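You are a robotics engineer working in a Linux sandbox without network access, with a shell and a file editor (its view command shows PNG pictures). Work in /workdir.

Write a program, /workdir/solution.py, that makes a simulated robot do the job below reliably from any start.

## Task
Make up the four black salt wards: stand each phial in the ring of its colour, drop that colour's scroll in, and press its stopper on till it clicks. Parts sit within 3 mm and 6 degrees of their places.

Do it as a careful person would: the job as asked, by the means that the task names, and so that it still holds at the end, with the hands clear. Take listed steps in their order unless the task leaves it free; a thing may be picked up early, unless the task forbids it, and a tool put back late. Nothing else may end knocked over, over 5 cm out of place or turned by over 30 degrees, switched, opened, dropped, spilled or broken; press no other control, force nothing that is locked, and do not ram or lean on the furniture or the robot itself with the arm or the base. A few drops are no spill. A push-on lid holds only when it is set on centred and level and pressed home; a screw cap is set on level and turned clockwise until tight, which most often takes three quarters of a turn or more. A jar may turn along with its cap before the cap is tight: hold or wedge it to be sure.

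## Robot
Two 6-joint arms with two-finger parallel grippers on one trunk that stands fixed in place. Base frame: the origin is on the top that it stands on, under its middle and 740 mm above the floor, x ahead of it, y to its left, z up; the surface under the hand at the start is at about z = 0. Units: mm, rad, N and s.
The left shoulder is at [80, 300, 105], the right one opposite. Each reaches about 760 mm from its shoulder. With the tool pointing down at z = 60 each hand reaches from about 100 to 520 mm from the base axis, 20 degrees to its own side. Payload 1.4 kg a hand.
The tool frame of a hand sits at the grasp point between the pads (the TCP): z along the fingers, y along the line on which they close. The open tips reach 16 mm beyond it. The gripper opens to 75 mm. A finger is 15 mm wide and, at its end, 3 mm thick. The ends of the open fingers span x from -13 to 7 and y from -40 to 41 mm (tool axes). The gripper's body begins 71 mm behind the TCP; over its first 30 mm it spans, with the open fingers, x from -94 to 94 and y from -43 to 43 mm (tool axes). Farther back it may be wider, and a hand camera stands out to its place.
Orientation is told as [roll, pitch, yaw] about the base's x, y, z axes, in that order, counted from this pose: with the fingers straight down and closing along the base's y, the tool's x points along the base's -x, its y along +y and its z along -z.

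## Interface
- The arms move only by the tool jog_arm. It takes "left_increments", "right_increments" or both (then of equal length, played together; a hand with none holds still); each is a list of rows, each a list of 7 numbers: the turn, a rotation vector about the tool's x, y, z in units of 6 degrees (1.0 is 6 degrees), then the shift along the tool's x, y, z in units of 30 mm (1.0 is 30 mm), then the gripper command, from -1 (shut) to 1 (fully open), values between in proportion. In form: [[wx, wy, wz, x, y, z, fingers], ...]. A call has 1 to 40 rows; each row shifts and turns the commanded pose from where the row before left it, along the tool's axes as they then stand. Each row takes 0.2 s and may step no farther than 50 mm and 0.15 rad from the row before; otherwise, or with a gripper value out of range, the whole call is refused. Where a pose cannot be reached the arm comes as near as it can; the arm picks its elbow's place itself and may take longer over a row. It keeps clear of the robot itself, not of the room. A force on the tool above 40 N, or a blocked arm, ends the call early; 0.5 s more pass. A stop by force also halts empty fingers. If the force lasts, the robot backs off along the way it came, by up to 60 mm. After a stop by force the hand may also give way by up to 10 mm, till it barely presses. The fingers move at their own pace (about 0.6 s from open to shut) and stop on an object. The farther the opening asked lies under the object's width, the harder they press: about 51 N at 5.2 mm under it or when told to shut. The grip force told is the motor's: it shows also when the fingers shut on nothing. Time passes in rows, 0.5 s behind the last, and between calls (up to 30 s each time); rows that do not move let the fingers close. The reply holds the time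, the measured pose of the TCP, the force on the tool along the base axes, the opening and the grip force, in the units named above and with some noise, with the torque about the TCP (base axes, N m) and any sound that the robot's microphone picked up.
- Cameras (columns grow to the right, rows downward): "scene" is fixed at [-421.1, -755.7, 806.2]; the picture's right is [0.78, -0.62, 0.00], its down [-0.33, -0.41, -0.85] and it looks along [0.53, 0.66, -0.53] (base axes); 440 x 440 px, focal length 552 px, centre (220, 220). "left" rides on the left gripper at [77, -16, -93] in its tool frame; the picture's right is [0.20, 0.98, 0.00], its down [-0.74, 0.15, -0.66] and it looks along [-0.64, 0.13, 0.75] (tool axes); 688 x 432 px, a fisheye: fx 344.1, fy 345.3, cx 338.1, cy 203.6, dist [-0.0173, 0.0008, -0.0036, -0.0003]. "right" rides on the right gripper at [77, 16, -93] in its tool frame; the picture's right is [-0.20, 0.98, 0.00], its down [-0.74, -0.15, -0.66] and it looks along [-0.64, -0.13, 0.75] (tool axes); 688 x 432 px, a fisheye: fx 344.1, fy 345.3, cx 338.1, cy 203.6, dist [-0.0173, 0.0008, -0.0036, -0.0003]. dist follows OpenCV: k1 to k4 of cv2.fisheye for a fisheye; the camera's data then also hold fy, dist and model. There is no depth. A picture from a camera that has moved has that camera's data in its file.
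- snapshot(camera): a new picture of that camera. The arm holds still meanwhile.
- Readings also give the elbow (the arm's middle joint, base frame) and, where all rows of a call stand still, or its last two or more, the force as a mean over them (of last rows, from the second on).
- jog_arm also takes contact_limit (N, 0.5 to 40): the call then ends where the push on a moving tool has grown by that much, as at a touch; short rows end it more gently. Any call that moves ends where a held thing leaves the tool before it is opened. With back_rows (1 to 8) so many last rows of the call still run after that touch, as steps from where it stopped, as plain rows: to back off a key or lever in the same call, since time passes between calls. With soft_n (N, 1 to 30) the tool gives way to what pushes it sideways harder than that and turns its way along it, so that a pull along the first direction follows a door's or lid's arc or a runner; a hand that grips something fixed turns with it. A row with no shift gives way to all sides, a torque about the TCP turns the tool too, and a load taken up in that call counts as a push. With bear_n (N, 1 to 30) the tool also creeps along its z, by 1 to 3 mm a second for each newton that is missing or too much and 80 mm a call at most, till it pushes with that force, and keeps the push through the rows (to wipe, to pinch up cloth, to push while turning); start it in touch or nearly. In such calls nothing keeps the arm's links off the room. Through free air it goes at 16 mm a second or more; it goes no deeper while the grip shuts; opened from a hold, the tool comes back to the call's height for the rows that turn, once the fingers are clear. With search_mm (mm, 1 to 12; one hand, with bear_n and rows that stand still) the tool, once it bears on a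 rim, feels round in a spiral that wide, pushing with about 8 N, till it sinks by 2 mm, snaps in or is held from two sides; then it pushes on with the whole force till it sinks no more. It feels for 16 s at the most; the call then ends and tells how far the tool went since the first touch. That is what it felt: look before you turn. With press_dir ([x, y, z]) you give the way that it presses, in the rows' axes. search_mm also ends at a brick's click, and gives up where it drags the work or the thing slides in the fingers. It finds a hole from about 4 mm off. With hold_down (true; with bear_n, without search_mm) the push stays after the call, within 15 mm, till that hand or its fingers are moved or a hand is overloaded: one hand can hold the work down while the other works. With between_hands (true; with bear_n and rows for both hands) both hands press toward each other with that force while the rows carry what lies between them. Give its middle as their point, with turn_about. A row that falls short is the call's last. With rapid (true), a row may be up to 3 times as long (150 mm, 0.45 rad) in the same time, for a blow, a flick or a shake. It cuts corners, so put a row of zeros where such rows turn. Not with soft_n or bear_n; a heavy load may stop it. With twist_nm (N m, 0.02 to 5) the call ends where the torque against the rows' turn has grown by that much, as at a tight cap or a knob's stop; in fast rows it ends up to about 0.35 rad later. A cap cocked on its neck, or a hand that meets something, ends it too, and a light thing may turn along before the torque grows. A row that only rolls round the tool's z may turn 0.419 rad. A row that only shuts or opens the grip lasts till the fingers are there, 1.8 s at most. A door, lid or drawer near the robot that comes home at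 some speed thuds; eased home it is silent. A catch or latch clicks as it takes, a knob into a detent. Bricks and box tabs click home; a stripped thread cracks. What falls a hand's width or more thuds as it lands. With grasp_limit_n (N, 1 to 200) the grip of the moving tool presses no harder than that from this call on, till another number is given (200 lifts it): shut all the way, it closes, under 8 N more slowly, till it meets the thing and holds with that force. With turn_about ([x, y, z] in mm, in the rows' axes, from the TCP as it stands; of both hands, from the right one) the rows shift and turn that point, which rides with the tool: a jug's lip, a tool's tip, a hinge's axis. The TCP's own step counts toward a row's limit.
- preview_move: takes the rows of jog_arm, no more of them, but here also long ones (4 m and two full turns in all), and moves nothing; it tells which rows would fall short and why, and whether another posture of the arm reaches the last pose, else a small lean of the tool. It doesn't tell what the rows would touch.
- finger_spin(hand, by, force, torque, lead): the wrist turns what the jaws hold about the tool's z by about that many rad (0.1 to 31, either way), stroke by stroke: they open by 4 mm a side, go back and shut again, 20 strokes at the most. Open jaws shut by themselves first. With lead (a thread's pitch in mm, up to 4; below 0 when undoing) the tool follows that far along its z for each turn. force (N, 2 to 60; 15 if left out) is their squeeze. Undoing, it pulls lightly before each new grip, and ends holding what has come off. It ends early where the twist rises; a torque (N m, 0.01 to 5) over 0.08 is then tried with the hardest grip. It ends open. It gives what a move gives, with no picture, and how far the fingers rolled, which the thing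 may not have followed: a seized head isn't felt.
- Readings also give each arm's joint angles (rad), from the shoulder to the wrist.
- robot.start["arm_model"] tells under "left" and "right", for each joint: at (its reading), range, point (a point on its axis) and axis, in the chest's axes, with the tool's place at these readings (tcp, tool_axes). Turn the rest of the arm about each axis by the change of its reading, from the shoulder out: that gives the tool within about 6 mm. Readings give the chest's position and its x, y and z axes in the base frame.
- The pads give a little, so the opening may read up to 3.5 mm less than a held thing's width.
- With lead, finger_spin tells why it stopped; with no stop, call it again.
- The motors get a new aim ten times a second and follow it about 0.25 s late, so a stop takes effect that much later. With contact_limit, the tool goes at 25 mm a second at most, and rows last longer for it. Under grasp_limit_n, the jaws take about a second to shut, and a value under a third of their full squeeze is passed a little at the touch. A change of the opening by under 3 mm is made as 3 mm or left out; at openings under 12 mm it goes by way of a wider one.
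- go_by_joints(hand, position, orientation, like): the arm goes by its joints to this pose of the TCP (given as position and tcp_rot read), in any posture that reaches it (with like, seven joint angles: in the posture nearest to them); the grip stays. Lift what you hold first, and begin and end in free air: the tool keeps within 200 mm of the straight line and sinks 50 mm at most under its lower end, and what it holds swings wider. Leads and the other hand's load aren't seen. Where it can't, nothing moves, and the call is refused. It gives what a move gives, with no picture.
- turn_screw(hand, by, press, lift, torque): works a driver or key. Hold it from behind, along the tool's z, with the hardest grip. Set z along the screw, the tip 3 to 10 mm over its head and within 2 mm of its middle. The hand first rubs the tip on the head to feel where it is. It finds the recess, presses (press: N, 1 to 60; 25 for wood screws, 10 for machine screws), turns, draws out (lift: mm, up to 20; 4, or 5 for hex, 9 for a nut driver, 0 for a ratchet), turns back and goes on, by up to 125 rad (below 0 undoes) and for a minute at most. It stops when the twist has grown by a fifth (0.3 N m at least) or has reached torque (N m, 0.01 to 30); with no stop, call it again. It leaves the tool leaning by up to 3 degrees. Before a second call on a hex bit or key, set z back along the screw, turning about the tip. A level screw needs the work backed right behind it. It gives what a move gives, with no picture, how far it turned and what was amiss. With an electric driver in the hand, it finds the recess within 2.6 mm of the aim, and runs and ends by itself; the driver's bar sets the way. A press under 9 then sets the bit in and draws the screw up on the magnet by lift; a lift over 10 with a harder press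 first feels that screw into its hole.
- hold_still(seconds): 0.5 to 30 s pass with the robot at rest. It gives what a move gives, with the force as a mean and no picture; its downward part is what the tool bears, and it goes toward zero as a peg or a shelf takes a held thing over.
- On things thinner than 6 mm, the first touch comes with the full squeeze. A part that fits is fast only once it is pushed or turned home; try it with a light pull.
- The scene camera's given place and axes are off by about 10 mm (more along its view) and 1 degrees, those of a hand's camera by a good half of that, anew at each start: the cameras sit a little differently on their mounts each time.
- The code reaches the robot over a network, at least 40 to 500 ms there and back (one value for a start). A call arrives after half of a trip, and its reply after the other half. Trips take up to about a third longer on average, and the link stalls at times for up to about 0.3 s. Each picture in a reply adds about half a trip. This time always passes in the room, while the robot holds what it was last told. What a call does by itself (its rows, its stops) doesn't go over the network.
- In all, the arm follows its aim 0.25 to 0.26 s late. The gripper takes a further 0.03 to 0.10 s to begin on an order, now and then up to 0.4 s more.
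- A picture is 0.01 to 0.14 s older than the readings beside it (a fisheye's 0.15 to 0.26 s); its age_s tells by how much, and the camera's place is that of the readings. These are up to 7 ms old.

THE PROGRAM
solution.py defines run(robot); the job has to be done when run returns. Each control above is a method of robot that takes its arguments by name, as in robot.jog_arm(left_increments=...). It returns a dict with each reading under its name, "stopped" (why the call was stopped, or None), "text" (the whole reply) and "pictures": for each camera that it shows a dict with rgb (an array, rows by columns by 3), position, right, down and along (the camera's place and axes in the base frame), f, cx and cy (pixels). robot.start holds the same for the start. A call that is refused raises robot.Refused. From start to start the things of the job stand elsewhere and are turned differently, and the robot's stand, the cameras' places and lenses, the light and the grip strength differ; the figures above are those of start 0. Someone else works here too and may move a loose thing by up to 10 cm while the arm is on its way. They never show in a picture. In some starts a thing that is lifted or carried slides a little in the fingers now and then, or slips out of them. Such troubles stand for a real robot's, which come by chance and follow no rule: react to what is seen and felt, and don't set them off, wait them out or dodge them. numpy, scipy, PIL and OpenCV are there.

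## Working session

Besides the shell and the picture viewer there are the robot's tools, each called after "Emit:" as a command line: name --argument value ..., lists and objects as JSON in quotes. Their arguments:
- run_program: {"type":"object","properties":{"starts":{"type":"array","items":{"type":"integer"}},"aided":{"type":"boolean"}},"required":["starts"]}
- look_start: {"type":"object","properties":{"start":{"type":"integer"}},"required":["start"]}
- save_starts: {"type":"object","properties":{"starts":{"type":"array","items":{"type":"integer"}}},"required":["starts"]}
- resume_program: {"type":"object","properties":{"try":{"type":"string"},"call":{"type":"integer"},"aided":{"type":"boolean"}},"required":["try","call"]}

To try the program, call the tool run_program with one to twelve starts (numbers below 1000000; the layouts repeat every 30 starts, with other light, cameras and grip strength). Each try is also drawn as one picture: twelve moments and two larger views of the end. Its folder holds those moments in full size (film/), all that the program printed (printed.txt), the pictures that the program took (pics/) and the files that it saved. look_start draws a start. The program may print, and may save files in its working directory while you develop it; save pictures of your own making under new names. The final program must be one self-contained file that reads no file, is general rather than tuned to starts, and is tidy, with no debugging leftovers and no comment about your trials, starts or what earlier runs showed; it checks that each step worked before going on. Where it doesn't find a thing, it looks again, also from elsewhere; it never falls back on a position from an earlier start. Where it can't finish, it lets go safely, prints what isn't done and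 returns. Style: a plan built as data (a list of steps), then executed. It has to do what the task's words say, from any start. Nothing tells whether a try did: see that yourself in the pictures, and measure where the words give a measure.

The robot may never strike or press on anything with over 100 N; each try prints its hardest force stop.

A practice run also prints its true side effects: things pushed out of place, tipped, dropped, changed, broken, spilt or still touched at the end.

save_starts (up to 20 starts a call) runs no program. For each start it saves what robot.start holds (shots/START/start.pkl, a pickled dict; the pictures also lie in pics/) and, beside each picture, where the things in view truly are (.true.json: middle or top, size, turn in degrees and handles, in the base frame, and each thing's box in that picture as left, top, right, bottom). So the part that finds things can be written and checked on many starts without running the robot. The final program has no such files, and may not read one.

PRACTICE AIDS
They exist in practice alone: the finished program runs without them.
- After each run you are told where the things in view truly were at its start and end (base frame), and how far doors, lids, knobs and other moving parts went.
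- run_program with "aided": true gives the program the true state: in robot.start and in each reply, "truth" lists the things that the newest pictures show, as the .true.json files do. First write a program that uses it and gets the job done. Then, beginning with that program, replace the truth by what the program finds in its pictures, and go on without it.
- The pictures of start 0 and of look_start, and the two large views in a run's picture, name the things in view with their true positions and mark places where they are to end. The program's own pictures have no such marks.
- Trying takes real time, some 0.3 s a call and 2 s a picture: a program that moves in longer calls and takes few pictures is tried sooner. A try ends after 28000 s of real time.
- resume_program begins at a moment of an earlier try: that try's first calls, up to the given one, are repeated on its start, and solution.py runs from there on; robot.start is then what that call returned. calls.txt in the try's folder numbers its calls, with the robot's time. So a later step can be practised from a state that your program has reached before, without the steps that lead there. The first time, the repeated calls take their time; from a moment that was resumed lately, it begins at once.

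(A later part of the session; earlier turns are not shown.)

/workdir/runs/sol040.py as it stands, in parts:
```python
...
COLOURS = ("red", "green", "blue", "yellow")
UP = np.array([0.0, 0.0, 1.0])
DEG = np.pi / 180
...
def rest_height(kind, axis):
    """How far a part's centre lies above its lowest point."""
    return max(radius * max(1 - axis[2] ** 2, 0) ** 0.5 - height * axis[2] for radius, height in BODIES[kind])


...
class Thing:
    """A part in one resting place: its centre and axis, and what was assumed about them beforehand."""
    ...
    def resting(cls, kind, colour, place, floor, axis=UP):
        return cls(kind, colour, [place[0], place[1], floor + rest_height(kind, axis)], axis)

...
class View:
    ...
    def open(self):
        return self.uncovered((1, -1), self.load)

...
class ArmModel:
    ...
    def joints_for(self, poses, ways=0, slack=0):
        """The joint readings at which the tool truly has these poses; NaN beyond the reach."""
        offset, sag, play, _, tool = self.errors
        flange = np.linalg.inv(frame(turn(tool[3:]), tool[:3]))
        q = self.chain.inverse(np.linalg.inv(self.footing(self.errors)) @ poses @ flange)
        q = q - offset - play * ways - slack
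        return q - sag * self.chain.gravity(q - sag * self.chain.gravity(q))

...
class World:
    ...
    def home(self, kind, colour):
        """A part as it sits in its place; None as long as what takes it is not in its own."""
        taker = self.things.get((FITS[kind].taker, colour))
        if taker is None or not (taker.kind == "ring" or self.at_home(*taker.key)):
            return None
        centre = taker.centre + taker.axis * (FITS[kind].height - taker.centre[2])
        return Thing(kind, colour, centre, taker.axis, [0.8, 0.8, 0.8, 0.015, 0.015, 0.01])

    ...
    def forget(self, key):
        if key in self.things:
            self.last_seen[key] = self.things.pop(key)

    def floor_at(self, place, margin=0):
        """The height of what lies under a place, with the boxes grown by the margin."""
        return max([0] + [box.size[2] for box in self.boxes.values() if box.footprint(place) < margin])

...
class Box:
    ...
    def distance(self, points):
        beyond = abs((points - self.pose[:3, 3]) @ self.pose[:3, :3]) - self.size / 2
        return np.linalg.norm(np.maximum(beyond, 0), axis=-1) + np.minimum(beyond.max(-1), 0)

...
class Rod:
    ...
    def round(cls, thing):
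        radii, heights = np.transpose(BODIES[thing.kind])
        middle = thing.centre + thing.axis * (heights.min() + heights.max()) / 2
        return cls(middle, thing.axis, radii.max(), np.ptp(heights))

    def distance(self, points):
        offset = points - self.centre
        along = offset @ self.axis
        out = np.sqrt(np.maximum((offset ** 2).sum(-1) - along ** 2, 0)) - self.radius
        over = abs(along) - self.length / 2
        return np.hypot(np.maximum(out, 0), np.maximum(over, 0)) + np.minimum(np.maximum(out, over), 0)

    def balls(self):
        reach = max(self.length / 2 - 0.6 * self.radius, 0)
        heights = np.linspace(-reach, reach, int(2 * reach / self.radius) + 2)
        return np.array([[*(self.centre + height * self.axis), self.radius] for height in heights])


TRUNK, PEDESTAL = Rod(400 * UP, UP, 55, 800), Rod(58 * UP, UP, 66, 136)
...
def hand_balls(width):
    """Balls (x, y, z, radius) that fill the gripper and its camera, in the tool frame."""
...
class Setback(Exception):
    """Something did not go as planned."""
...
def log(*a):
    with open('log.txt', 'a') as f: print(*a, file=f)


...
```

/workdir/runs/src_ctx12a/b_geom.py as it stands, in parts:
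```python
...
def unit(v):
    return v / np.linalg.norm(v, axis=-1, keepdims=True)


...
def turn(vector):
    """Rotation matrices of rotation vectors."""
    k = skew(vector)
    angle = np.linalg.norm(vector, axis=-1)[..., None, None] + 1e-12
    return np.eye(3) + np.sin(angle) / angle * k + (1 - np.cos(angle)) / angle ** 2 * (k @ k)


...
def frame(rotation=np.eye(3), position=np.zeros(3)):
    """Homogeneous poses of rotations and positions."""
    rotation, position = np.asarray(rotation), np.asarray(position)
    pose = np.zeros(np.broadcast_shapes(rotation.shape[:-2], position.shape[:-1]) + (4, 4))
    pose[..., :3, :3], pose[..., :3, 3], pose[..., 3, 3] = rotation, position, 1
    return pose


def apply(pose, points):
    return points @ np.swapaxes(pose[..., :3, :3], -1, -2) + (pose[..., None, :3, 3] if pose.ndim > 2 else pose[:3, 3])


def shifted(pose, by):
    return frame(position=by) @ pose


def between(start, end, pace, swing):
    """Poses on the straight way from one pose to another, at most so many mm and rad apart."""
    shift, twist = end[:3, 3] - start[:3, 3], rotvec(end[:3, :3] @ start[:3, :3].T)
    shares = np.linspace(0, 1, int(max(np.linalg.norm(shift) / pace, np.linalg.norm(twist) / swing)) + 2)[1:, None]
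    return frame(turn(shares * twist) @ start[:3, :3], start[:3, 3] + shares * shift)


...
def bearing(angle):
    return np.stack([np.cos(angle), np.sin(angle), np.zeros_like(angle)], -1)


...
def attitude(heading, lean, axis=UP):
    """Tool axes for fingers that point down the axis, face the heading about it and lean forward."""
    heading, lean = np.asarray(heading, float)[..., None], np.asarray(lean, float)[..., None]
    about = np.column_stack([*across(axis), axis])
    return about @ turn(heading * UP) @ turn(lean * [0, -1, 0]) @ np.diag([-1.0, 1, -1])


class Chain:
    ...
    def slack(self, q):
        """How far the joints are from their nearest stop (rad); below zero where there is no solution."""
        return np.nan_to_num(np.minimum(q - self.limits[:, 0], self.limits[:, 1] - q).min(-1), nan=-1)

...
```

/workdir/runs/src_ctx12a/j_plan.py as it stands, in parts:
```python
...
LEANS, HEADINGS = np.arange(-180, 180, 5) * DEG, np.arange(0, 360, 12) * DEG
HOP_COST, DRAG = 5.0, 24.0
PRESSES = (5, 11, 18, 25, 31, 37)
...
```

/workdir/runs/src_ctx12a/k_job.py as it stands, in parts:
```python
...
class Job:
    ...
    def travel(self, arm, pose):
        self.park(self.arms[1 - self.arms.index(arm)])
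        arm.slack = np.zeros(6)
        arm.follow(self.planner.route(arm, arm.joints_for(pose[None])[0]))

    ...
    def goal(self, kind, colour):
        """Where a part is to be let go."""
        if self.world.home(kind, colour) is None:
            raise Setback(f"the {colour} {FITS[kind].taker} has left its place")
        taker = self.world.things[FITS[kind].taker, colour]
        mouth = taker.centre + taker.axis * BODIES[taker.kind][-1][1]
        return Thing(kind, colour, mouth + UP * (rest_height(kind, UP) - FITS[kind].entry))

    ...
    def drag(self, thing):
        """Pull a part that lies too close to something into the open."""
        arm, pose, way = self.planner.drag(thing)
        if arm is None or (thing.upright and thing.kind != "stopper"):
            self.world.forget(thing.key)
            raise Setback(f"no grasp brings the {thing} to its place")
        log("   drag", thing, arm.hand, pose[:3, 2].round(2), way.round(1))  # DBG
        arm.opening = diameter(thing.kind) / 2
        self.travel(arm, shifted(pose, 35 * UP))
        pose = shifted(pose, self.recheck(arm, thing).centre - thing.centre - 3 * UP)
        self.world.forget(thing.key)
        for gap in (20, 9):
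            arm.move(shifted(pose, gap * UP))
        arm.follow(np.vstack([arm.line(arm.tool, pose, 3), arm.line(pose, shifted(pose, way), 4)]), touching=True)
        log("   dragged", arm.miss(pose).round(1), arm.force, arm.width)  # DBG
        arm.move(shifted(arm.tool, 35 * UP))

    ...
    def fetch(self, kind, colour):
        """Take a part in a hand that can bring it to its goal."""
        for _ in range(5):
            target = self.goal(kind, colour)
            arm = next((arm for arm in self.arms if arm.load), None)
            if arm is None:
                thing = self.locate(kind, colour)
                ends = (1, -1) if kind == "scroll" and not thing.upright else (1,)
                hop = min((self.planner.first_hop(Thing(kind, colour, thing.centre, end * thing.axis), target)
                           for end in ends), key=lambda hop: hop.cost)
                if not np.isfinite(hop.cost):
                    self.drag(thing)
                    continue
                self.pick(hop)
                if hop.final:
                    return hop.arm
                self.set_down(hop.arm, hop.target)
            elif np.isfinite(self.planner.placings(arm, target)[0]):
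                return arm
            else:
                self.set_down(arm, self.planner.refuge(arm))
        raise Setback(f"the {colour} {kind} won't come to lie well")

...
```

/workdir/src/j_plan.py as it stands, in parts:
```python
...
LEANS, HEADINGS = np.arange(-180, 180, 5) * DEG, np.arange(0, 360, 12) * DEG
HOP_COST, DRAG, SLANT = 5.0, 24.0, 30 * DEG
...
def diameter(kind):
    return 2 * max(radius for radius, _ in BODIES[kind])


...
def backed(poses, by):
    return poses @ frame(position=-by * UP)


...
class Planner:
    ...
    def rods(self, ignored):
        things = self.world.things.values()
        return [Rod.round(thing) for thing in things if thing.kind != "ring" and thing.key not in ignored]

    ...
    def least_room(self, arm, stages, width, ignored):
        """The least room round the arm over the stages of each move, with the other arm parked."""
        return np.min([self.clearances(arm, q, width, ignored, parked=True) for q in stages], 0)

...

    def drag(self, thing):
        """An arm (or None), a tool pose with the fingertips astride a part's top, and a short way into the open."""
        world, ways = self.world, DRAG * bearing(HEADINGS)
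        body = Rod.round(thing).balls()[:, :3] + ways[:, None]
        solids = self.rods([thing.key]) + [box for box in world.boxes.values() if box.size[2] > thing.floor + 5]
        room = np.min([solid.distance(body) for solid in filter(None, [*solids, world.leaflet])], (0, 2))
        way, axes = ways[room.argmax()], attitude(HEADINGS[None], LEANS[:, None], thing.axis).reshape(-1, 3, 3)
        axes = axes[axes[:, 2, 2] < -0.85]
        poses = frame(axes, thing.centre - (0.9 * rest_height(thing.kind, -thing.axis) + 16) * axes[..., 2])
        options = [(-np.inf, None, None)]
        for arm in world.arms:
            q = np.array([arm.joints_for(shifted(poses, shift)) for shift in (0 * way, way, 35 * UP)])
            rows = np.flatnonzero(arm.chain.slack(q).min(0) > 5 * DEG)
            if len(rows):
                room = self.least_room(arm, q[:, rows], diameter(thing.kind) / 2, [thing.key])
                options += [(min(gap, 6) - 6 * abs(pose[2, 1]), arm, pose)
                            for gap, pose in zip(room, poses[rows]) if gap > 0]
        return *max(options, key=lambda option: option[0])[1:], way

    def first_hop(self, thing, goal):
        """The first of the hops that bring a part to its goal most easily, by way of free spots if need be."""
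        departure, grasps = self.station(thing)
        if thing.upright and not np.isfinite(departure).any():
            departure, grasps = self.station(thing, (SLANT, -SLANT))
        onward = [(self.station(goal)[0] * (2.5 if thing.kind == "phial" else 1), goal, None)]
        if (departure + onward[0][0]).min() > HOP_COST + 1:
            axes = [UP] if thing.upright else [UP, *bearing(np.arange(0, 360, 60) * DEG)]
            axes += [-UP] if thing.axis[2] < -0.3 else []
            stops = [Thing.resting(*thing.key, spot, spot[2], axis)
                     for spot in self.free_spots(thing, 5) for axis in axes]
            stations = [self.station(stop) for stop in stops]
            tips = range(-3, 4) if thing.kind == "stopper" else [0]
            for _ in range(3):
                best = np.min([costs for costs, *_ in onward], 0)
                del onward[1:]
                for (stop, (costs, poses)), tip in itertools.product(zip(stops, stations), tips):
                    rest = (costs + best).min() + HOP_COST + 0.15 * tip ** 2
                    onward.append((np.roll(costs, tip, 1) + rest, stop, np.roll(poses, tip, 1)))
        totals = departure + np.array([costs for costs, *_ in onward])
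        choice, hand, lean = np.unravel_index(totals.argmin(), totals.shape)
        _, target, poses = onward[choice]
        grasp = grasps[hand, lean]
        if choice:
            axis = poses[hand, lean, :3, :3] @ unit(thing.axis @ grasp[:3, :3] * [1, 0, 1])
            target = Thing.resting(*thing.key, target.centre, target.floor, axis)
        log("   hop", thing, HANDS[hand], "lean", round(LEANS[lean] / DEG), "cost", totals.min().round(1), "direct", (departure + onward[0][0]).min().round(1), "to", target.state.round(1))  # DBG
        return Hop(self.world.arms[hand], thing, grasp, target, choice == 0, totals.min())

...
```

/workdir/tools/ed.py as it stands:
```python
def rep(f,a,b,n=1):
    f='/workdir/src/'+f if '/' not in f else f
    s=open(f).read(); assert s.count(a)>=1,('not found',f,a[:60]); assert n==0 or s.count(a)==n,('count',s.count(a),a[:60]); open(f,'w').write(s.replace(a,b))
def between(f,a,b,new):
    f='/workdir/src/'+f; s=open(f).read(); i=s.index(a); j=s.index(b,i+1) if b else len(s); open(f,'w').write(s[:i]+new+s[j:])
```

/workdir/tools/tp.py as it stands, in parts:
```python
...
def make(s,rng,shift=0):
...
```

Emit:
run_program --starts '[2065,2002,2043]' --aided true

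```text
start 2065: the program ran to its end; ended at 1576 s after 783 calls; force stops 0; side effects: none; picture: runs/040_start2065/film.png
truly, at the start (base frame, mm): soapstone holder middle [352.0, 71.0, 16.0], turned -5.0 degrees; green phial middle [392.0, 431.0, 54.0], turned -90.0 degrees; green scroll middle [358.0, -94.0, 36.0], turned -96.0 degrees; yellow phial middle [260.0, 431.0, 54.0], turned -90.0 degrees; yellow scroll middle [436.0, -246.0, 18.0], turned -150.0 degrees; red phial middle [458.0, 341.0, 54.0], turned -90.0 degrees; red scroll middle [274.0, -102.0, 36.0], turned -81.0 degrees; blue phial middle [326.0, 341.0, 54.0], turned -90.0 degrees; blue scroll middle [437.0, -69.0, 18.0], turned -134.0 degrees; green stopper middle [366.0, -141.0, 30.0], turned -137.0 degrees; yellow stopper middle [383.0, -279.0, 12.0], turned 162.0 degrees; red stopper middle [549.0, -162.0, 12.0], turned -34.0 degrees; phial board middle [360.0, 391.0, 9.0], turned -90.0 degrees; stopper board middle [360.0, -159.0, 9.0], turned -90.0 degrees; ward set leaflet middle [617.0, 116.0, 133.0], turned -90.0 degrees; purple t-shirt middle [190.0, -490.0, 26.0], its own corners (two of the hem, then the upper outer ends) [[102.0, -443.0, 2.0], [218.0, -561.0, 2.0], [237.0, -539.0, 16.0], [168.0, -416.0, 1.0]], the middle of its top edge [297.0, -554.0, 8.0], 20% lying open
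truly, at the end (base frame, mm): soapstone holder middle [352.0, 71.0, 16.0], turned -5.0 degrees; green phial middle [272.0, 79.0, 60.0], turned -163.0 degrees; green scroll middle [270.0, 78.0, 80.0], turned -96.0 degrees; yellow phial middle [325.0, 74.0, 60.0], turned -157.0 degrees; yellow scroll middle [327.0, 74.0, 80.0], turned -91.0 degrees; red phial middle [379.0, 69.0, 60.0], turned -138.0 degrees; red scroll middle [378.0, 70.0, 80.0], turned -56.0 degrees; blue phial middle [433.0, 65.0, 60.0], turned -134.0 degrees; blue scroll middle [434.0, 65.0, 80.0], turned -109.0 degrees; green stopper middle [272.0, 79.0, 113.0], turned 177.0 degrees; yellow stopper middle [300.0, 71.0, 46.0], turned -66.0 degrees; red stopper middle [379.0, 69.0, 113.0], turned 151.0 degrees; blue stopper middle [433.0, 65.0, 113.0], turned -128.0 degrees; phial board middle [360.0, 391.0, 9.0], turned -90.0 degrees; purple t-shirt middle [190.0, -490.0, 26.0], its own corners (two of the hem, then the upper outer ends) [[102.0, -443.0, 2.0], [218.0, -561.0, 2.0], [237.0, -539.0, 16.0], [168.0, -416.0, 1.0]], the middle of its top edge [297.0, -554.0, 8.0], 20% lying open; stopper board middle [360.0, -159.0, 9.0], turned -90.0 degrees
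setback: the green stopper won't go into the phial
setback: the fingers missed the blue stopper
setback: the right arm stopped short: stopped in row 1 (right hand): the held thing left the tool; the commanded pose is now the measured one
setback: no grasp brings the yellow stopper to its place
setback: no grasp brings the yellow stopper to its place
setback: no grasp brings the yellow stopper to its place
setback: no grasp brings the yellow stopper to its place
setback: no grasp brings the yellow stopper to its place
setback: no grasp brings the yellow stopper to its place
setback: no grasp brings the yellow stopper to its place
setback: no grasp brings the yellow stopper to its place
setback: no grasp brings the yellow stopper to its place
setback: no grasp brings the yellow stopper to its place
setback: no grasp brings the yellow stopper to its place
setback: no grasp brings the yellow stopper to its place
setback: no grasp brings the yellow stopper to its place
setback: no grasp brings the yellow stopper to its place
setback: no grasp brings the yellow stopper to its place
setback: no grasp brings the yellow stopper to its place
setback: no grasp brings the yellow stopper to its place
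setback: no grasp brings the yellow stopper to its place
setback: no grasp brings the yellow stopper to its place
not done: press the yellow stopper

start 2002: the program ran to its end; ended at 947 s after 471 calls; force stops 0; side effects: none; picture: runs/040_start2002/film.png
truly, at the start (base frame, mm): soapstone holder middle [352.0, 85.0, 16.0], turned 77.0 degrees; green phial middle [386.0, 450.0, 54.0], turned -91.0 degrees; green scroll middle [398.0, -62.0, 18.0], turned 67.0 degrees; yellow phial middle [254.0, 452.0, 54.0], turned -91.0 degrees; yellow scroll middle [357.0, -103.0, 36.0], turned -146.0 degrees; red phial middle [451.0, 359.0, 54.0], turned -91.0 degrees; red scroll middle [192.0, -82.0, 18.0], turned 77.0 degrees; blue phial middle [319.0, 361.0, 54.0], turned -91.0 degrees; blue scroll middle [455.0, -275.0, 18.0], turned 114.0 degrees; green stopper middle [333.0, -281.0, 12.0], turned 85.0 degrees; yellow stopper middle [380.0, -146.0, 30.0], turned -113.0 degrees; red stopper middle [471.0, -127.0, 30.0], turned -116.0 degrees; blue stopper middle [168.0, -159.0, 12.0], turned -61.0 degrees; phial board middle [354.0, 410.0, 9.0], turned -91.0 degrees; stopper board middle [360.0, -159.0, 9.0], turned -90.0 degrees; ward set leaflet middle [630.0, 131.0, 133.0], turned -89.0 degrees
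truly, at the end (base frame, mm): soapstone holder middle [352.0, 85.0, 16.0], turned 77.0 degrees; green phial middle [334.0, 7.0, 60.0], turned -153.0 degrees; green scroll middle [333.0, 6.0, 80.0], turned 74.0 degrees; yellow phial middle [346.0, 59.0, 60.0], turned 154.0 degrees; yellow scroll middle [345.0, 60.0, 80.0], turned -141.0 degrees; red phial middle [358.0, 112.0, 60.0], turned -128.0 degrees; red scroll middle [357.0, 112.0, 80.0], turned 114.0 degrees; blue phial middle [370.0, 164.0, 60.0], turned 177.0 degrees; blue scroll middle [369.0, 162.0, 80.0], turned 168.0 degrees; green stopper middle [334.0, 7.0, 113.0], turned -171.0 degrees; yellow stopper middle [346.0, 59.0, 113.0], turned 173.0 degrees; red stopper middle [358.0, 112.0, 113.0], turned 20.0 degrees; blue stopper middle [370.0, 164.0, 113.0], turned 168.0 degrees; purple t-shirt middle [190.0, -490.0, 26.0], its own corners (two of the hem, then the upper outer ends) [[102.0, -443.0, 2.0], [218.0, -561.0, 2.0], [237.0, -539.0, 16.0], [168.0, -416.0, 1.0]], the middle of its top edge [297.0, -554.0, 8.0], 20% lying open; phial board middle [353.0, 410.0, 9.0], turned -91.0 degrees; stopper board middle [360.0, -159.0, 9.0], turned -90.0 degrees
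setback: the fingers missed the red stopper
setback: the fingers missed the green stopper
setback: the fingers missed the blue stopper
setback: the right arm stopped short: out of reach
setback: the fingers missed the yellow stopper

start 2043: the program ran to its end; ended at 942 s after 465 calls; force stops 0; side effects: none; picture: runs/040_start2043/film.png
truly, at the start (base frame, mm): soapstone holder middle [368.0, 29.0, 16.0], turned -2.0 degrees; green phial middle [392.0, 431.0, 54.0], turned -90.0 degrees; green scroll middle [337.0, -164.0, 36.0], turned 81.0 degrees; yellow phial middle [260.0, 431.0, 54.0], turned -90.0 degrees; yellow scroll middle [296.0, -67.0, 18.0], turned -18.0 degrees; red phial middle [458.0, 341.0, 54.0], turned -90.0 degrees; red scroll middle [226.0, -74.0, 18.0], turned 86.0 degrees; blue phial middle [326.0, 341.0, 54.0], turned -90.0 degrees; blue scroll middle [307.0, -132.0, 36.0], turned -76.0 degrees; green stopper middle [456.0, -249.0, 12.0], turned 2.0 degrees; yellow stopper middle [448.0, -98.0, 30.0], turned -48.0 degrees; red stopper middle [359.0, -284.0, 12.0], turned -49.0 degrees; blue stopper middle [302.0, -224.0, 30.0], turned 25.0 degrees; phial board middle [360.0, 391.0, 9.0], turned -90.0 degrees; stopper board middle [360.0, -159.0, 9.0], turned -90.0 degrees; ward set leaflet middle [617.0, 116.0, 133.0], turned -90.0 degrees
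truly, at the end (base frame, mm): soapstone holder middle [368.0, 29.0, 16.0], turned -2.0 degrees; green phial middle [288.0, 33.0, 60.0], turned -162.0 degrees; green scroll middle [288.0, 32.0, 80.0], turned 105.0 degrees; yellow phial middle [341.0, 30.0, 60.0], turned -156.0 degrees; yellow scroll middle [341.0, 31.0, 80.0], turned -12.0 degrees; red phial middle [395.0, 28.0, 60.0], turned -132.0 degrees; red scroll middle [395.0, 28.0, 80.0], turned 115.0 degrees; blue phial middle [449.0, 26.0, 60.0], turned -138.0 degrees; blue scroll middle [449.0, 26.0, 80.0], turned -52.0 degrees; green stopper middle [288.0, 33.0, 113.0], turned -28.0 degrees; yellow stopper middle [341.0, 30.0, 113.0], turned -34.0 degrees; red stopper middle [395.0, 28.0, 113.0], turned -10.0 degrees; blue stopper middle [449.0, 26.0, 113.0], turned -149.0 degrees; phial board middle [360.0, 391.0, 9.0], turned -90.0 degrees; purple t-shirt middle [190.0, -490.0, 26.0], its own corners (two of the hem, then the upper outer ends) [[102.0, -443.0, 2.0], [218.0, -561.0, 2.0], [237.0, -539.0, 16.0], [168.0, -416.0, 1.0]], the middle of its top edge [297.0, -554.0, 8.0], 20% lying open; stopper board middle [366.0, -152.0, 9.0], turned -87.0 degrees
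setback: the fingers missed the red stopper
setback: the fingers missed the green stopper
setback: the green stopper is not where it seemed
setback: the green stopper is not where it seemed
setback: the green stopper is not where it seemed
setback: the fingers missed the blue stopper
setback: the yellow stopper is not where it seemed
```

```bash
cd /workdir && for s in 2065 2002 2043; do echo == $s; awk '/^press/{p=1} p' runs/040_start$s/log.txt | grep -E "^press|SLANT|gripped|at grasp|SETBACK|found|slid\?|drag" | cut -c1-130 | head -48; done
```

```text
== 2065
press red 222
   SLANT 0.01 [ 1.7 -0.  11.7  0.7  0.   0.7]
   found red stopper 0.88 [ 551.39 -162.35    9.      0.      0.     -1.  ]
   at grasp [0.4 0.5 0.2]
   gripped 25.3 57.0 [-0.3 -0.6  0.3]
   found red stopper 0.87 [ 266.32 -165.35   32.49    0.45   -0.77    0.45]
   SLANT -0.0 [ 0.4  0.  10.3 -0.8 -0.  -0.6]
   found red stopper 0.91 [ 266.62 -165.26   32.49    0.45   -0.77    0.45]
   at grasp [-0.2 -0.9  1. ]
   gripped 25.3 57.4 [ 0.8 -0.5  1.3]
press green 267
   SLANT 0.49 [ 1.9 -3.  15.  -0.3  0.5 -0.8]
   at grasp [-0.7 -0.1 -0.3]
   gripped 27.4 57.2 [-0.7 -0.   0.8]
   slid? (0, 0, 4) 0.81 0 [ 0.49  0.   -0.2  -0.06  0.    0.03]
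   slid? (3, 2, 0) 0.81 0 [-0.78  0.    3.52  0.    0.    0.  ]
   slid? (0, 0, 0) 0.82 0 [0. 0. 0. 0. 0. 0.]
   slid? (0, 0, 0) 0.82 0 [0. 0. 0. 0. 0. 0.]
   slid? (0, 0, 0) 0.81 0 [0. 0. 0. 0. 0. 0.]
   slid? (0, 0, 0) 0.81 0 [0. 0. 0. 0. 0. 0.]
   slid? (0, 0, 0) 0.82 0 [0. 0. 0. 0. 0. 0.]
   slid? (0, 0, 0) 0.82 0 [0. 0. 0. 0. 0. 0.]
   slid? (0, 0, 0) 0.81 0 [0. 0. 0. 0. 0. 0.]
   slid? (0, 0, 0) 0.81 0 [0. 0. 0. 0. 0. 0.]
   slid? (0, 0, 0) 0.81 0 [0. 0. 0. 0. 0. 0.]
   slid? (0, 0, 0) 0.81 0 [0. 0. 0. 0. 0. 0.]
   slid? (0, 0, 0) 0.81 0 [0. 0. 0. 0. 0. 0.]
   slid? (0, 0, 0) 0.81 0 [0. 0. 0. 0. 0. 0.]
   slid? (0, 0, 0) 0.81 0 [0. 0. 0. 0. 0. 0.]
   slid? (0, 0, 0) 0.81 0 [0. 0. 0. 0. 0. 0.]
   slid? (0, 0, 0) 0.81 0 [0. 0. 0. 0. 0. 0.]
   slid? (0, 0, 0) 0.81 0 [0. 0. 0. 0. 0. 0.]
   slid? (0, 0, 0) 0.81 0 [0. 0. 0. 0. 0. 0.]
   slid? (0, 0, 0) 0.81 0 [0. 0. 0. 0. 0. 0.]
   slid? (0, 0, 0) 0.8 0 [0. 0. 0. 0. 0. 0.]
   slid? (0, 0, 0) 0.8 0 [0. 0. 0. 0. 0. 0.]
   slid? (0, 0, 0) 0.8 0 [0. 0. 0. 0. 0. 0.]
   slid? (0, 0, 0) 0.8 0 [0. 0. 0. 0. 0. 0.]
   found green stopper 0.82 [367.05 -31.91  13.2   -0.5    0.87   0.  ]
  SETBACK the green stopper won't go into the phial
press green 338
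   SLANT -0.04 [ 0.5 -0.   9.8 -0.9  0.   0.3]
   found green stopper 0.84 [366.59 -31.64  13.2   -0.5    0.87   0.  ]
   at grasp [0.7 0.5 0.8]
   gripped 25.5 57.0 [0.6 0.3 0.8]
   slid? (2, 0, 8) 0.55 0.96 [ 0.02  0.    0.34 -0.   -0.   -0.01]
   slid? (3, 2, 8) 0.54 0.96 [ 0.11  0.    0.2  -0.01 -0.01 -0.01]
   slid? (2, 0, 12) 0.52 1.02 [-0.11  0.02  0.08 -0.    0.01 -0.  ]
== 2002
press red 226
   SLANT -0.5 [ 2.5  3.3 15.1 -0.4 -0.5 -0.8]
   at grasp [-2.5 -1.8 -0.7]
   gripped 12.9 50.7 [-8.  -8.3 -3.3]
  SETBACK the fingers missed the red stopper
press red 235
   found red stopper 0.75 [ 472.53 -147.52   31.2    -0.17   -0.98    0.  ]
   SLANT -0.01 [ 0.5  0.  10.2 -0.9  0.  -0.4]
   found red stopper 0.83 [ 472.83 -148.43   31.2    -0.17   -0.98    0.  ]
   at grasp [-1.2 -0.7  1.4]
   gripped 25.7 49.9 [-1.  -0.2  1.7]
   slid? (0, 0, -4) 0.94 0.97 [ 1.13 -0.15 -0.13 -0.05 -0.03  0.12]
   slid? (0, 0, 0) 0.92 0.97 [ 2.01  0.66 -2.34  0.06  0.01 -0.11]
   slid? (0, 0, -4) 0.93 1.02 [ 0.55 -0.04  0.1  -0.03 -0.03  0.07]
   slid? (0, 0, 0) 0.9 1.02 [-0.22 -0.25  0.84 -0.02 -0.03  0.06]
press green 265
   SLANT -0.49 [ 1.8  3.  15.  -0.3 -0.5 -0.8]
   at grasp [ 0.6  0.6 -0.4]
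   gripped 14.6 50.0 [-5.  -6.7 -2.2]
  SETBACK the fingers missed the green stopper
press green 274
   found green stopper 0.85 [ 349.51 -290.81   14.49    0.45   -0.77    0.45]
   SLANT -0.04 [ 0.4  0.  10.3 -0.8 -0.  -0.6]
   found green stopper 0.87 [ 349.12 -290.92   14.49    0.57   -0.68    0.45]
   at grasp [-0.  -0.1  0.2]
   gripped 25.7 50.0 [0.4 0.8 0.9]
press blue 306
   SLANT 0.49 [ 1.9 -3.  15.  -0.3  0.5 -0.8]
   at grasp [-0.5  1.  -0.7]
   gripped 0.0 38.5 [-2.4  8.6 -0.8]
  SETBACK the fingers missed the blue stopper
press blue 316
   found blue stopper 0.73 [ 196.9  -204.39    9.      0.      0.     -1.  ]
   SLANT -0.01 [-0.8  0.  11.3 -0.5 -0.   0.9]
  SETBACK the right arm stopped short: out of reach
press blue 330
   SLANT 0.0 [ 0.7 -0.  11.5  0.4  0.   0.9]
   found blue stopper 0.81 [ 196.07 -204.68    9.      0.      0.     -1.  ]
   at grasp [0.5 0.2 0.7]
   gripped 25.7 49.4 [0.6 0.1 0.8]
   found blue stopper 0.75 [ 275.22 -174.39   27.      0.      0.     -1.  ]
   SLANT 0.01 [ 1.8 -0.  11.5  0.8  0.   0.6]
   found blue stopper 0.81 [ 275.76 -174.4    27.      0.      0.     -1.  ]
   at grasp [-0.   0.1 -0.2]
   gripped 25.7 51.1 [-1.4 -0.3  0.2]
   found blue stopper 0.82 [194.12 147.94  14.49   0.45   0.77   0.45]
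   SLANT -0.04 [ 0.4 -0.  10.3 -0.8 -0.  -0.6]
   found blue stopper 0.85 [193.22 146.99  14.49   0.45   0.77   0.45]
== 2043
press red 213
   SLANT 0.5 [ 1.9 -3.1 15.1 -0.3  0.5 -0.8]
   at grasp [-0.3 -0.1  0.2]
   gripped 12.9 55.6 [-5.5  7.9 -3.7]
  SETBACK the fingers missed the red stopper
press red 222
   found red stopper 0.94 [ 364.14 -285.63   14.      0.      0.      1.  ]
   SLANT -0.0 [ 0.2 -0.  10.5 -0.3 -0.  -0.9]
   at grasp [2.9 0.2 1.9]
   gripped 25.6 55.8 [2.9 0.2 2. ]
press green 247
   SLANT 0.5 [ 1.8 -3.1 15.1 -0.3  0.5 -0.8]
   at grasp [ 0.2 -0.3 -0. ]
   gripped 12.7 55.9 [-8.4 10.  -1.7]
  SETBACK the fingers missed the green stopper
press green 256
   found green stopper 0.75 [ 485.47 -236.24   13.2     0.34    0.94    0.  ]
   SLANT 0.01 [ 0.  -0.   9.5 -0.   0.   1. ]
   drag green stopper right [-0.   -0.02 -1.  ] [ -2.5 -23.9   0. ]
  SETBACK the green stopper is not where it seemed
press green 272
   found green stopper 0.69 [ 487.41 -234.57   13.2    -0.34   -0.94    0.  ]
   SLANT -0.01 [ 0.   0.   9.5 -0.  -0.   1. ]
   drag green stopper right [ 0.    0.04 -1.  ] [ -2.5 -23.9   0. ]
   found green stopper 0.59 [ 486.66 -233.76   14.49    0.45    0.77    0.45]
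  SETBACK the green stopper is not where it seemed
press green 279
   SLANT 0.38 [ 3.1 -1.7 12.9 -1.  -0.   0.3]
   found green stopper 0.71 [ 484.93 -237.46   13.2     0.5     0.87    0.  ]
  SETBACK the green stopper is not where it seemed
press blue 288
   SLANT 0.49 [ 2.4 -3.2 15.1 -0.4  0.5 -0.8]
   found blue stopper 0.86 [ 307.89 -221.42   32.      0.      0.      1.  ]
   at grasp [ 0.8 -0.4 -0. ]
   gripped 0.0 43.1 [-7.3 10.2 -1.9]
  SETBACK the fingers missed the blue stopper
press blue 298
   found blue stopper 0.78 [ 269.98 -300.89   13.2     0.17   -0.98    0.  ]
   SLANT 0.02 [ 0.5  0.  10.2 -0.9 -0.  -0.4]
   found blue stopper 0.88 [ 269.9  -300.35   13.2     0.34   -0.94    0.  ]
   at grasp [ 0.1 -0.1 -0.2]
   gripped 25.7 56.0 [ 0.4 -0.1  1.5]
press yellow 326
   SLANT -0.5 [ 1.4  2.9 14.9 -0.2 -0.5 -0.8]
   found yellow stopper 0.88 [453.64 -89.76  32.     0.     0.     1.  ]
  SETBACK the yellow stopper is not where it seemed
press yellow 330
   SLANT -0.0 [ 0.2  0.  10.5 -0.3 -0.  -0.9]
```

```bash
cd /workdir && cp runs/src_ctx12a/j_plan.py src/j_plan.py && awk '/^press yellow/{p=1} p' runs/040_start2065/log.txt | cut -c1-150 | head -24; grep -n "^press" runs/040_start2065/log.txt | head -12; grep "blue stopper" runs/040_start2065/log.txt | cut -c1-120; cat src/i_arm.py; grep -n "def attitude" -A12 src/b_geom.py
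```

```text
press yellow 426
   hop yellow stopper right lean 20 cost 6.8 direct 6.8 to [327.3  74.5 115.9   0.    0.    1. ]
   SLANT 0.47 [ 1.8 -2.7 14.6 -0.3  0.5 -0.8]
   route room 27.6 rows 20
   view 108 bri:2 yst:4 rph:2 bph:3 bsc:3 bst:3 [-0.01 -0.    0.01  0.02 -0.07 -0.07]
   shift [-0.02  0.01  0.01 -0.   -0.   -0.  ] at [ 384.3  -278.37   14.67   -0.02    0.02    1.  ]
   at grasp [ 0.6  0.4 -0.4]
   gripped 27.1 57.0 [0.8 0.2 0.3]
   slid? (2, 0, 0) 0.84 0 [ 0.7   0.    1.87 -0.    0.   -0.  ]
   slid? (0, -2, 0) 0.85 0 [ 1.87  0.   -0.7  -0.    0.   -0.  ]
   view 109 bri:2 rph:2 bph:3 bsc:3 bst:4 [ 0.02 -0.    0.    0.   -0.   -0.03]
   route room 21.6 rows 18
   slid? (0, 0, 0) 0.78 0 [0. 0. 0. 0. 0. 0.]
   slid? (0, 0, 0) 0.78 0 [0. 0. 0. 0. 0. 0.]
   view 110 rri:1 yri:1 rph:1 bph:2 yph:1 rsc:2 bsc:1 ysc:4 rst:3 gst:0 bst:3 [ 0.02  0.03  0.   -0.01 -0.1   0.09]
   aim [ 0.2  1.6 26. ] lean 20 [327.3  74.5 115.9]
   slid? (0, 0, 0) 0.79 0.7 [ 0.68 -0.79  2.51  0.02  0.02 -0.01]
   slid? (0, 0, 0) 0.79 0.73 [ 0.74 -0.76  2.53  0.02  0.02 -0.01]
   view 111 rri:1 yri:1 rph:1 bph:2 yph:1 rsc:4 bsc:2 rst:3 gst:1 bst:1 [-0.03  0.02 -0.   -0.02 -0.07  0.05]
   trust 3
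   aim [ 1.3 -1.8 17. ] lean 18 [327.3  74.5 115.9]
      miss [-0.6 -0.7 -2. ]
      miss [-0.2 -0.2 -4.2]
      miss [-0.2 -0.3 -0.9]
252:press red 222
304:press green 267
401:press green 338
460:press blue 383
470:press blue 393
514:press yellow 426
563:press yellow 461
598:press yellow 474
610:press yellow 478
701:press yellow 536
705:press yellow 536
733:press yellow 546
   found blue stopper 0.93 [ 182.63 -227.44   14.      0.      0.      1.  ]
   found blue stopper 0.94 [ 183.1  -227.88   14.      0.      0.      1.  ]
   hop blue stopper left lean 20 cost 7.7 direct 7.7 to [434.9  64.9 116.    0.    0.    1. ]
  SETBACK the fingers missed the blue stopper
   found blue stopper 0.79 [ 233.61 -250.11   14.49    0.45   -0.77    0.45]
   hop blue stopper right lean 45 cost 8.7 direct 8.7 to [434.9  64.9 116.    0.    0.    1. ]
   found blue stopper 0.87 [ 233.8  -249.59   14.49    0.45   -0.77    0.45]
# ---------------------------------------------------------------- moving an arm

class Setback(Exception):
    """Something did not go as planned."""


class Lost(Setback):
    """Something is not to be found, even in pictures of the whole table."""


class Arm(ArmModel):
    """Moves an arm to true poses, in spite of its joints' softness and friction."""

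    STIFFNESS = np.array([80, 80, 80, 10, 10, 10])
    FRICTION = np.array([0.22, 0.4, 0.33, 0.2, 0.25, 0.25]) * DEG
    STILL = 0.05 * DEG
    TOUCH = 8.0

    def __init__(self, robot, hand):
        super().__init__(hand, robot.start)
        self.robot, self.command, self.opening = robot, self.reading, self.width
        self.lead, self.slack = np.zeros((2, 6))
        self.sounds = ""

    @property
    def tool(self):
        return self.true_tool(self.q, self.ways, self.slack)

    @property
    def overhang(self):
        """About how far the load hangs below the fingertips."""
        return 2 * np.linalg.norm(self.load.centre) + 10 if self.load else 0

    def send(self, poses, **options):
        """Command these poses of the tool, in rows that aren't too long."""
        rows, fingers = [], min(self.opening / 37.5 - 1, 1)
        for start, end in itertools.pairwise([self.command, *poses]):
            for pose in between(start, end, 35, 0.13):
                step, start = np.linalg.inv(start) @ pose, pose
                rows.append((pose, [*rotvec(step[:3, :3]) / (6 * DEG), *step[:3, 3] / 30, fingers]))
        for batch in itertools.batched(rows, 40):
            increments = np.array([row for _, row in batch]).tolist()
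            reply = self.robot.jog_arm(**{f"{self.hand}_increments": increments}, **options)
            self.note(reply)
            commands = [self.command, *(pose for pose, _ in batch)]
            self.command, self.sounds = commands[-1], self.sounds + str(reply.get("heard", ""))
            if "reach" in reply["text"] or "heard" in reply["text"] or reply["stopped"]: log("   TEXT", [l[:170] for l in reply["text"].splitlines() if not l.startswith(("left_", "right_", "chest", "head ", "t:")) and "joints allow" not in l])  # DBG
            short = re.search(r"out of reach\D*(\d+)", reply["text"])
            if reply["stopped"] or short:
                pressing = not reply["stopped"] and self.force > self.TOUCH
                self.command, self.lead = commands[int(short[1]) - 1] if pressing else self.reading, np.zeros(6)
                raise Setback(f"the {self.hand} arm stopped short: {reply['stopped'] or 'out of reach'}")

    def follow(self, path, touching=False):
        """Move through these joint readings, leading each joint by what its friction holds back."""
        commands, anchor = [], self.q
        for q in [*path, path[-1]]:
            moved = abs(q - anchor) > self.STILL
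            self.lead, anchor = np.where(moved, np.sign(q - anchor), self.lead), np.where(moved, q, anchor)
            commands.append(q + self.lead * self.FRICTION)
        self.send(self.chain.forward(np.array(commands))[0])
        if not touching:
            if self.force > self.TOUCH and np.linalg.norm((self.reading - self.command)[:3, 3]) > 14:
                raise Setback(f"something is in the {self.hand} arm's way")
            # Count the remaining error towards the command, so that the next move makes up for it.
            self.command = self.chain.forward(commands[-1] + 0.6 * (self.q - path[-1]))[0]

    def line(self, start, end, pace=10):
        """Joint readings along the straight way between two true poses, so many mm a row."""
        path = self.joints_for(between(start, end, pace, 0.06), self.ways, self.slack)
        if self.chain.slack(path).min() < 0:
            raise Setback(f"a move is beyond the {self.hand} arm's reach")
        return path

    def move(self, pose, pace=10, touching=False):
        """Move the tool straight to a true pose."""
        path = self.line(self.tool, pose, pace)
        ways = np.where(abs(path - self.q) > self.STILL, np.sign(path - self.q), self.ways)
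        self.follow(path - self.errors[2] * (ways - self.ways), touching)

    def miss(self, pose):
        """How far the lower end of the load, or else the tool, is from where this pose has it."""
        point = self.load.centre - self.load.axis * rest_height(self.load.kind, UP) if self.load else np.zeros(3)
        return apply(self.tool, point) - apply(pose, point)

    def settle(self, pose, tolerance):
        """Come down to a true pose with a run-up in every joint, again and again until it is met."""
        for _ in range(7):
            if np.linalg.norm(self.miss(pose) * [1, 1, 0.25]) < tolerance:
                break
            end, above = self.joints_for(np.array([pose, shifted(pose, 7 * UP)]), self.ways, self.slack)
            if self.chain.slack(np.array([end, above])).min() < 0:
                raise Setback(f"a move is beyond the {self.hand} arm's reach")
            run_up = above - end
            run_up[[0, 4, 5]] = -0.7 * DEG
            end -= self.errors[2] * (-np.sign(run_up) - self.ways)
            self.follow(end + np.array([1, 1, 0.75, 0.5, 0.25, 0])[:, None] * run_up)
            log("      miss", (self.miss(pose) @ turn(self.chain.azimuth(pose[:3, 3]) * UP)).round(1))  # DBG

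    def pressing(self, q, force, point=PAD):
        """The joint commands that press a point of the tool straight down with this force, from these readings."""
        tool, points, axes = self.chain.forward(q + self.errors[0])
        torques = np.cross(axes, apply(tool, point[None]) - points) @ UP * -force / 1000
        return q + torques / self.STIFFNESS

    def bear(self, q, force):
        """Press the load straight down with this force, from these joint readings."""
        start = self.chain.inverse(self.command[None])[0]
        path = np.linspace(start, self.pressing(q, force, self.load.centre) + self.lead * self.FRICTION, 7)[1:]
        if self.chain.slack(path).min() < 0:
            raise Setback(f"the {self.hand} arm cannot press here")
        self.send(self.chain.forward(np.vstack([path, path[-1:]]))[0])

    def grip(self, opening, force=200):
        self.opening = opening
        self.send([self.command], grasp_limit_n=force)

    def snapshot(self):
        return View(self.robot.snapshot(camera=self.hand)["pictures"][self.hand], self)

    def polar(self, azimuth, radius, height, lean, spin=0):
        """The joint angles for a tool pose given round this arm's waist, in mm and degrees."""
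        place = self.chain.base + radius * bearing(azimuth * DEG) + height * UP
        return self.chain.inverse(frame(attitude((azimuth + spin) * DEG, lean * DEG), place)[None])[0]

    def joint_line(self, corners):
        """Rows of joint angles along straight lines between these."""
        path = []
        for start, end in itertools.pairwise(corners):
            tools = self.chain.forward(np.linspace(start, end, 9))[0]
            length = np.linalg.norm(np.diff(tools[:, :3, 3], axis=0), axis=1).max() * 8
            angle = np.linalg.norm(rotvec(tools[1:, :3, :3] @ np.swapaxes(tools[:-1, :3, :3], 1, 2)), axis=1).max() * 8
            rows = int(max(length / 28, angle / 0.1, abs(end - start).max() / 0.1)) + 1
            path += list(np.linspace(start, end, rows + 1)[1:])
75:def attitude(heading, lean, axis=UP):
76-    """Tool axes for fingers that point down the axis, face the heading about it and lean forward."""
77-    heading, lean = np.asarray(heading, float)[..., None], np.asarray(lean, float)[..., None]
78-    about = np.column_stack([*across(axis), axis])
79-    return about @ turn(heading * UP) @ turn(lean * [0, -1, 0]) @ np.diag([-1.0, 1, -1])
80-
81-
82-class Chain:
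83-    """An arm's nominal kinematics: a waist, three parallel pitch joints and a two-joint wrist."""
84-
85-    MASSES = np.array([0.0, 1.4, 1.0, 0.45, 0.4, 0.7])
86-
87-    def __init__(self, model, chest):
```

```bash
cd /workdir/tools && python3 - <<'E'
from ed import *
between('j_plan.py','    def drag(self, thing):','    def first_hop','''    def nudges(self, thing):
        """Yield an opening, tool poses and a short way that shift a part into the open, the best way first.

        The fingertips either lie astride the part's top and draw it along, or they push it from behind.
        """
        world, body, ways = self.world, Rod.round(thing), bearing(HEADINGS)
        solids = self.rods([thing.key]) + [box for box in world.boxes.values() if box.size[2] > thing.floor + 5]
        solids += [replace(PEDESTAL, centre=PEDESTAL.centre + arm.chain.base) for arm in world.arms]
        ends = body.balls()[:, :3] + NUDGE * ways[:, None]
        room = np.min([solid.distance(ends) for solid in filter(None, [*solids, world.leaflet])], (0, 2))
        axes = attitude(HEADINGS[None], LEANS[:, None], thing.axis).reshape(-1, 3, 3)
        axes = axes[axes[:, 2, 2] < -0.85]
        poses = backed(frame(axes, thing.centre), 0.9 * rest_height(thing.kind, -thing.axis) + 16)
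        yield diameter(thing.kind) / 2, poses, NUDGE * ways[room.argmax()]
        axes = attitude(HEADINGS[None], np.arange(-30, 80, 15)[:, None] * DEG).reshape(-1, 3, 3)
        axes, hand = np.vstack([axes @ turn([slant * DEG, 0, 0]) for slant in (0, 35, -35)]), hand_balls(0)
        for way in ways[np.argsort(-room)[:12]]:
            behind = thing.centre * [1, 1, 0] - (rest_height(thing.kind, thing.axis @ way * UP) + 8) * way
            poses = backed(frame(axes, behind + (thing.floor + 11) * UP), 16)
            gaps = body.distance(apply(poses, hand[:, :3])) - hand[:, 3]
            yield 0, poses[gaps.min(1) > 1], (NUDGE + 6) * way

    def nudge(self, thing):
        """The arm, opening, tool pose and way of the first nudge that there is room for, if any."""
        for width, poses, way in self.nudges(thing):
            options = []
            for arm in self.world.arms:
                q = np.array([arm.joints_for(shifted(poses, shift)) for shift in (0 * way, way, 35 * UP)])
                rows = np.flatnonzero(arm.chain.slack(q).min(0) > 5 * DEG)
                room = self.least_room(arm, q[:, rows], width, [thing.key]) if len(rows) else []
                options += [(min(gap, 6) - width / 2 * abs(pose[2, 1]), arm, width, pose, way)
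                            for gap, pose in zip(room, poses[rows]) if gap > 0]
            if options:
                return max(options, key=lambda option: option[0])[1:]
        return None

''')
rep('j_plan.py','HOP_COST, DRAG = 5.0, 24.0','HOP_COST, NUDGE = 5.0, 24.0')
between('k_job.py','    def drag(self, thing):','        self.travel(arm, shifted(pose, 35 * UP))','''    def nudge(self, thing):
        """Shift a part that lies too close to something into the open."""
        plan = self.planner.nudge(thing) if thing.kind == "stopper" or not thing.upright else None
        if plan is None:
            self.world.forget(thing.key)
            raise Setback(f"no grasp brings the {thing} to its place")
        arm, width, pose, way = plan
        log("   drag", thing, arm.hand, width, pose[:3, 2].round(2), way.round(1))  # DBG
        arm.opening = width
''')
rep('k_job.py','self.drag(thing)','self.nudge(thing)')
E
grep -n "def frame" -A10 ../src/b_geom.py
cat > t55.py <<'E'
from tp import *
def show(tag,J,t):
    P=J.planner; J.world.things[t.key]=t; out=[]
    for n in range(4):
        t0=time.time(); h=P.first_hop(t,J.goal(*t.key))
        if np.isfinite(h.cost): out.append('grasp %.0f'%h.cost); break
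        d=P.nudge(t)
        if not d: out.append('NONE %.0fs'%(time.time()-t0)); break
        a,w,p,way=d; out.append(f'{a.hand[0]} w{w:.0f} z{p[:3,2].round(2)} y.way {p[:3,1]@unit(way):.1f} way{way[:2].round()} {time.time()-t0:.0f}s')
        c=t.centre+unit(way)*23; t=J.world.things[t.key]=Thing.resting(*t.key,c,J.world.floor_at(c),t.axis)
    print(tag,' > '.join(out),flush=True)
J=make(25,np.random.default_rng(0)); W=J.world
for k in ('phial','scroll'):
    for c in COLOURS: W.things[k,c]=W.home(k,c)
a=J.arms[1]
for az in (-30,21,60):
  for r in (72,78,84,92):
    show((az,r),J,Thing.resting('stopper','blue',a.chain.base+r*bearing(az*DEG),0))
for x in (-54,0,54):
  for ax in (UP,-UP,bearing(0.3),bearing(1.5)):
    show((x,ax.round(1)),J,Thing.resting('stopper','blue',apply(W.boxes['holder'].pose,np.array([x,-3,0.])),32,ax))
E
python3 t55.py
```

```text
26:def frame(rotation=np.eye(3), position=np.zeros(3)):
27-    """Homogeneous poses of rotations and positions."""
28-    rotation, position = np.asarray(rotation), np.asarray(position)
29-    pose = np.zeros(np.broadcast_shapes(rotation.shape[:-2], position.shape[:-1]) + (4, 4))
30-    pose[..., :3, :3], pose[..., :3, 3], pose[..., 3, 3] = rotation, position, 1
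31-    return pose
32-
33-
34-def apply(pose, points):
35-    return points @ np.swapaxes(pose[..., :3, :3], -1, -2) + (pose[..., None, :3, 3] if pose.ndim > 2 else pose[:3, 3])
36-
(-30, 72) NONE 3s
(-30, 78) NONE 3s
(-30, 84) r w0 z[-0.21  0.57 -0.79] y.way 0.6 way[24. 18.] 3s > grasp 27
(-30, 92) r w13 z[ 0.04  0.34 -0.94] y.way 1.0 way[ 22. -10.] 2s > grasp 17
(21, 72) NONE 3s
(21, 78) NONE 3s
(21, 84) r w13 z[ 0.05 -0.5  -0.87] y.way -1.0 way[22. 10.] 2s > grasp 22
(21, 92) r w13 z[ 0.05 -0.5  -0.87] y.way -1.0 way[22. 10.] 2s > grasp 16
(60, 72) NONE 3s
(60, 78) r w0 z[-0.55 -0.27 -0.79] y.way 0.6 way[-20.  22.] 3s > grasp 18
(60, 84) r w13 z[ 0.13 -0.22 -0.97] y.way -0.9 way[12. 21.] 2s > grasp 12
(60, 92) grasp 16
(-54, array([0., 0., 1.])) grasp 44
(-54, array([-0., -0., -1.])) grasp 47
(-54, array([1. , 0.3, 0. ])) l w0 z[-0.05 -0.5  -0.87] y.way -0.0 way[ -3. -30.] 3s > l w13 z[ 0.48  0.15 -0.87] y.way 0.9 way[ -3. -24.] 3s > l w13 z[ 0.48  0.15 -0.87] y.way 0.9 way[ -3. -24.] 3s > grasp 20
(-54, array([0.1, 1. , 0. ])) l w13 z[ 0.22  0.33 -0.92] y.way -0.0 way[ -3. -24.] 3s > grasp 23
(0, array([0., 0., 1.])) r w13 z[-0.15  0.48 -0.87] y.way -0.4 way[ -3. -24.] 2s > grasp 6
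(0, array([-0., -0., -1.])) r w13 z[-0.15  0.48 -0.87] y.way -0.4 way[ -3. -24.] 5s > grasp 32
(0, array([1. , 0.3, 0. ])) l w0 z[-0.05 -0.5  -0.87] y.way -0.0 way[ -3. -30.] 4s > l w13 z[ 0.35  0.3  -0.89] y.way -0.9 way[ -3. -24.] 4s > l w13 z[ 0.48  0.15 -0.87] y.way 0.9 way[ -3. -24.] 3s > grasp 20
(0, array([0.1, 1. , 0. ])) l w0 z[ 0.15 -0.69 -0.71] y.way -0.4 way[  3. -30.] 4s > grasp 23
(54, array([0., 0., 1.])) r w13 z[-0.15  0.48 -0.87] y.way -0.4 way[ -3. -24.] 2s > grasp 6
(54, array([-0., -0., -1.])) r w13 z[-0.15  0.48 -0.87] y.way -0.4 way[ -3. -24.] 5s > grasp 32
(54, array([1. , 0.3, 0. ])) l w0 z[-0.05 -0.5  -0.87] y.way -0.0 way[ -3. -30.] 4s > l w13 z[ 0.35  0.3  -0.89] y.way -0.9 way[ -3. -24.] 4s > l w13 z[ 0.48  0.15 -0.87] y.way 0.9 way[ -3. -24.] 3s > grasp 20
(54, array([0.1, 1. , 0. ])) l w0 z[ 0.15 -0.69 -0.71] y.way -0.4 way[  3. -30.] 4s > grasp 24
```

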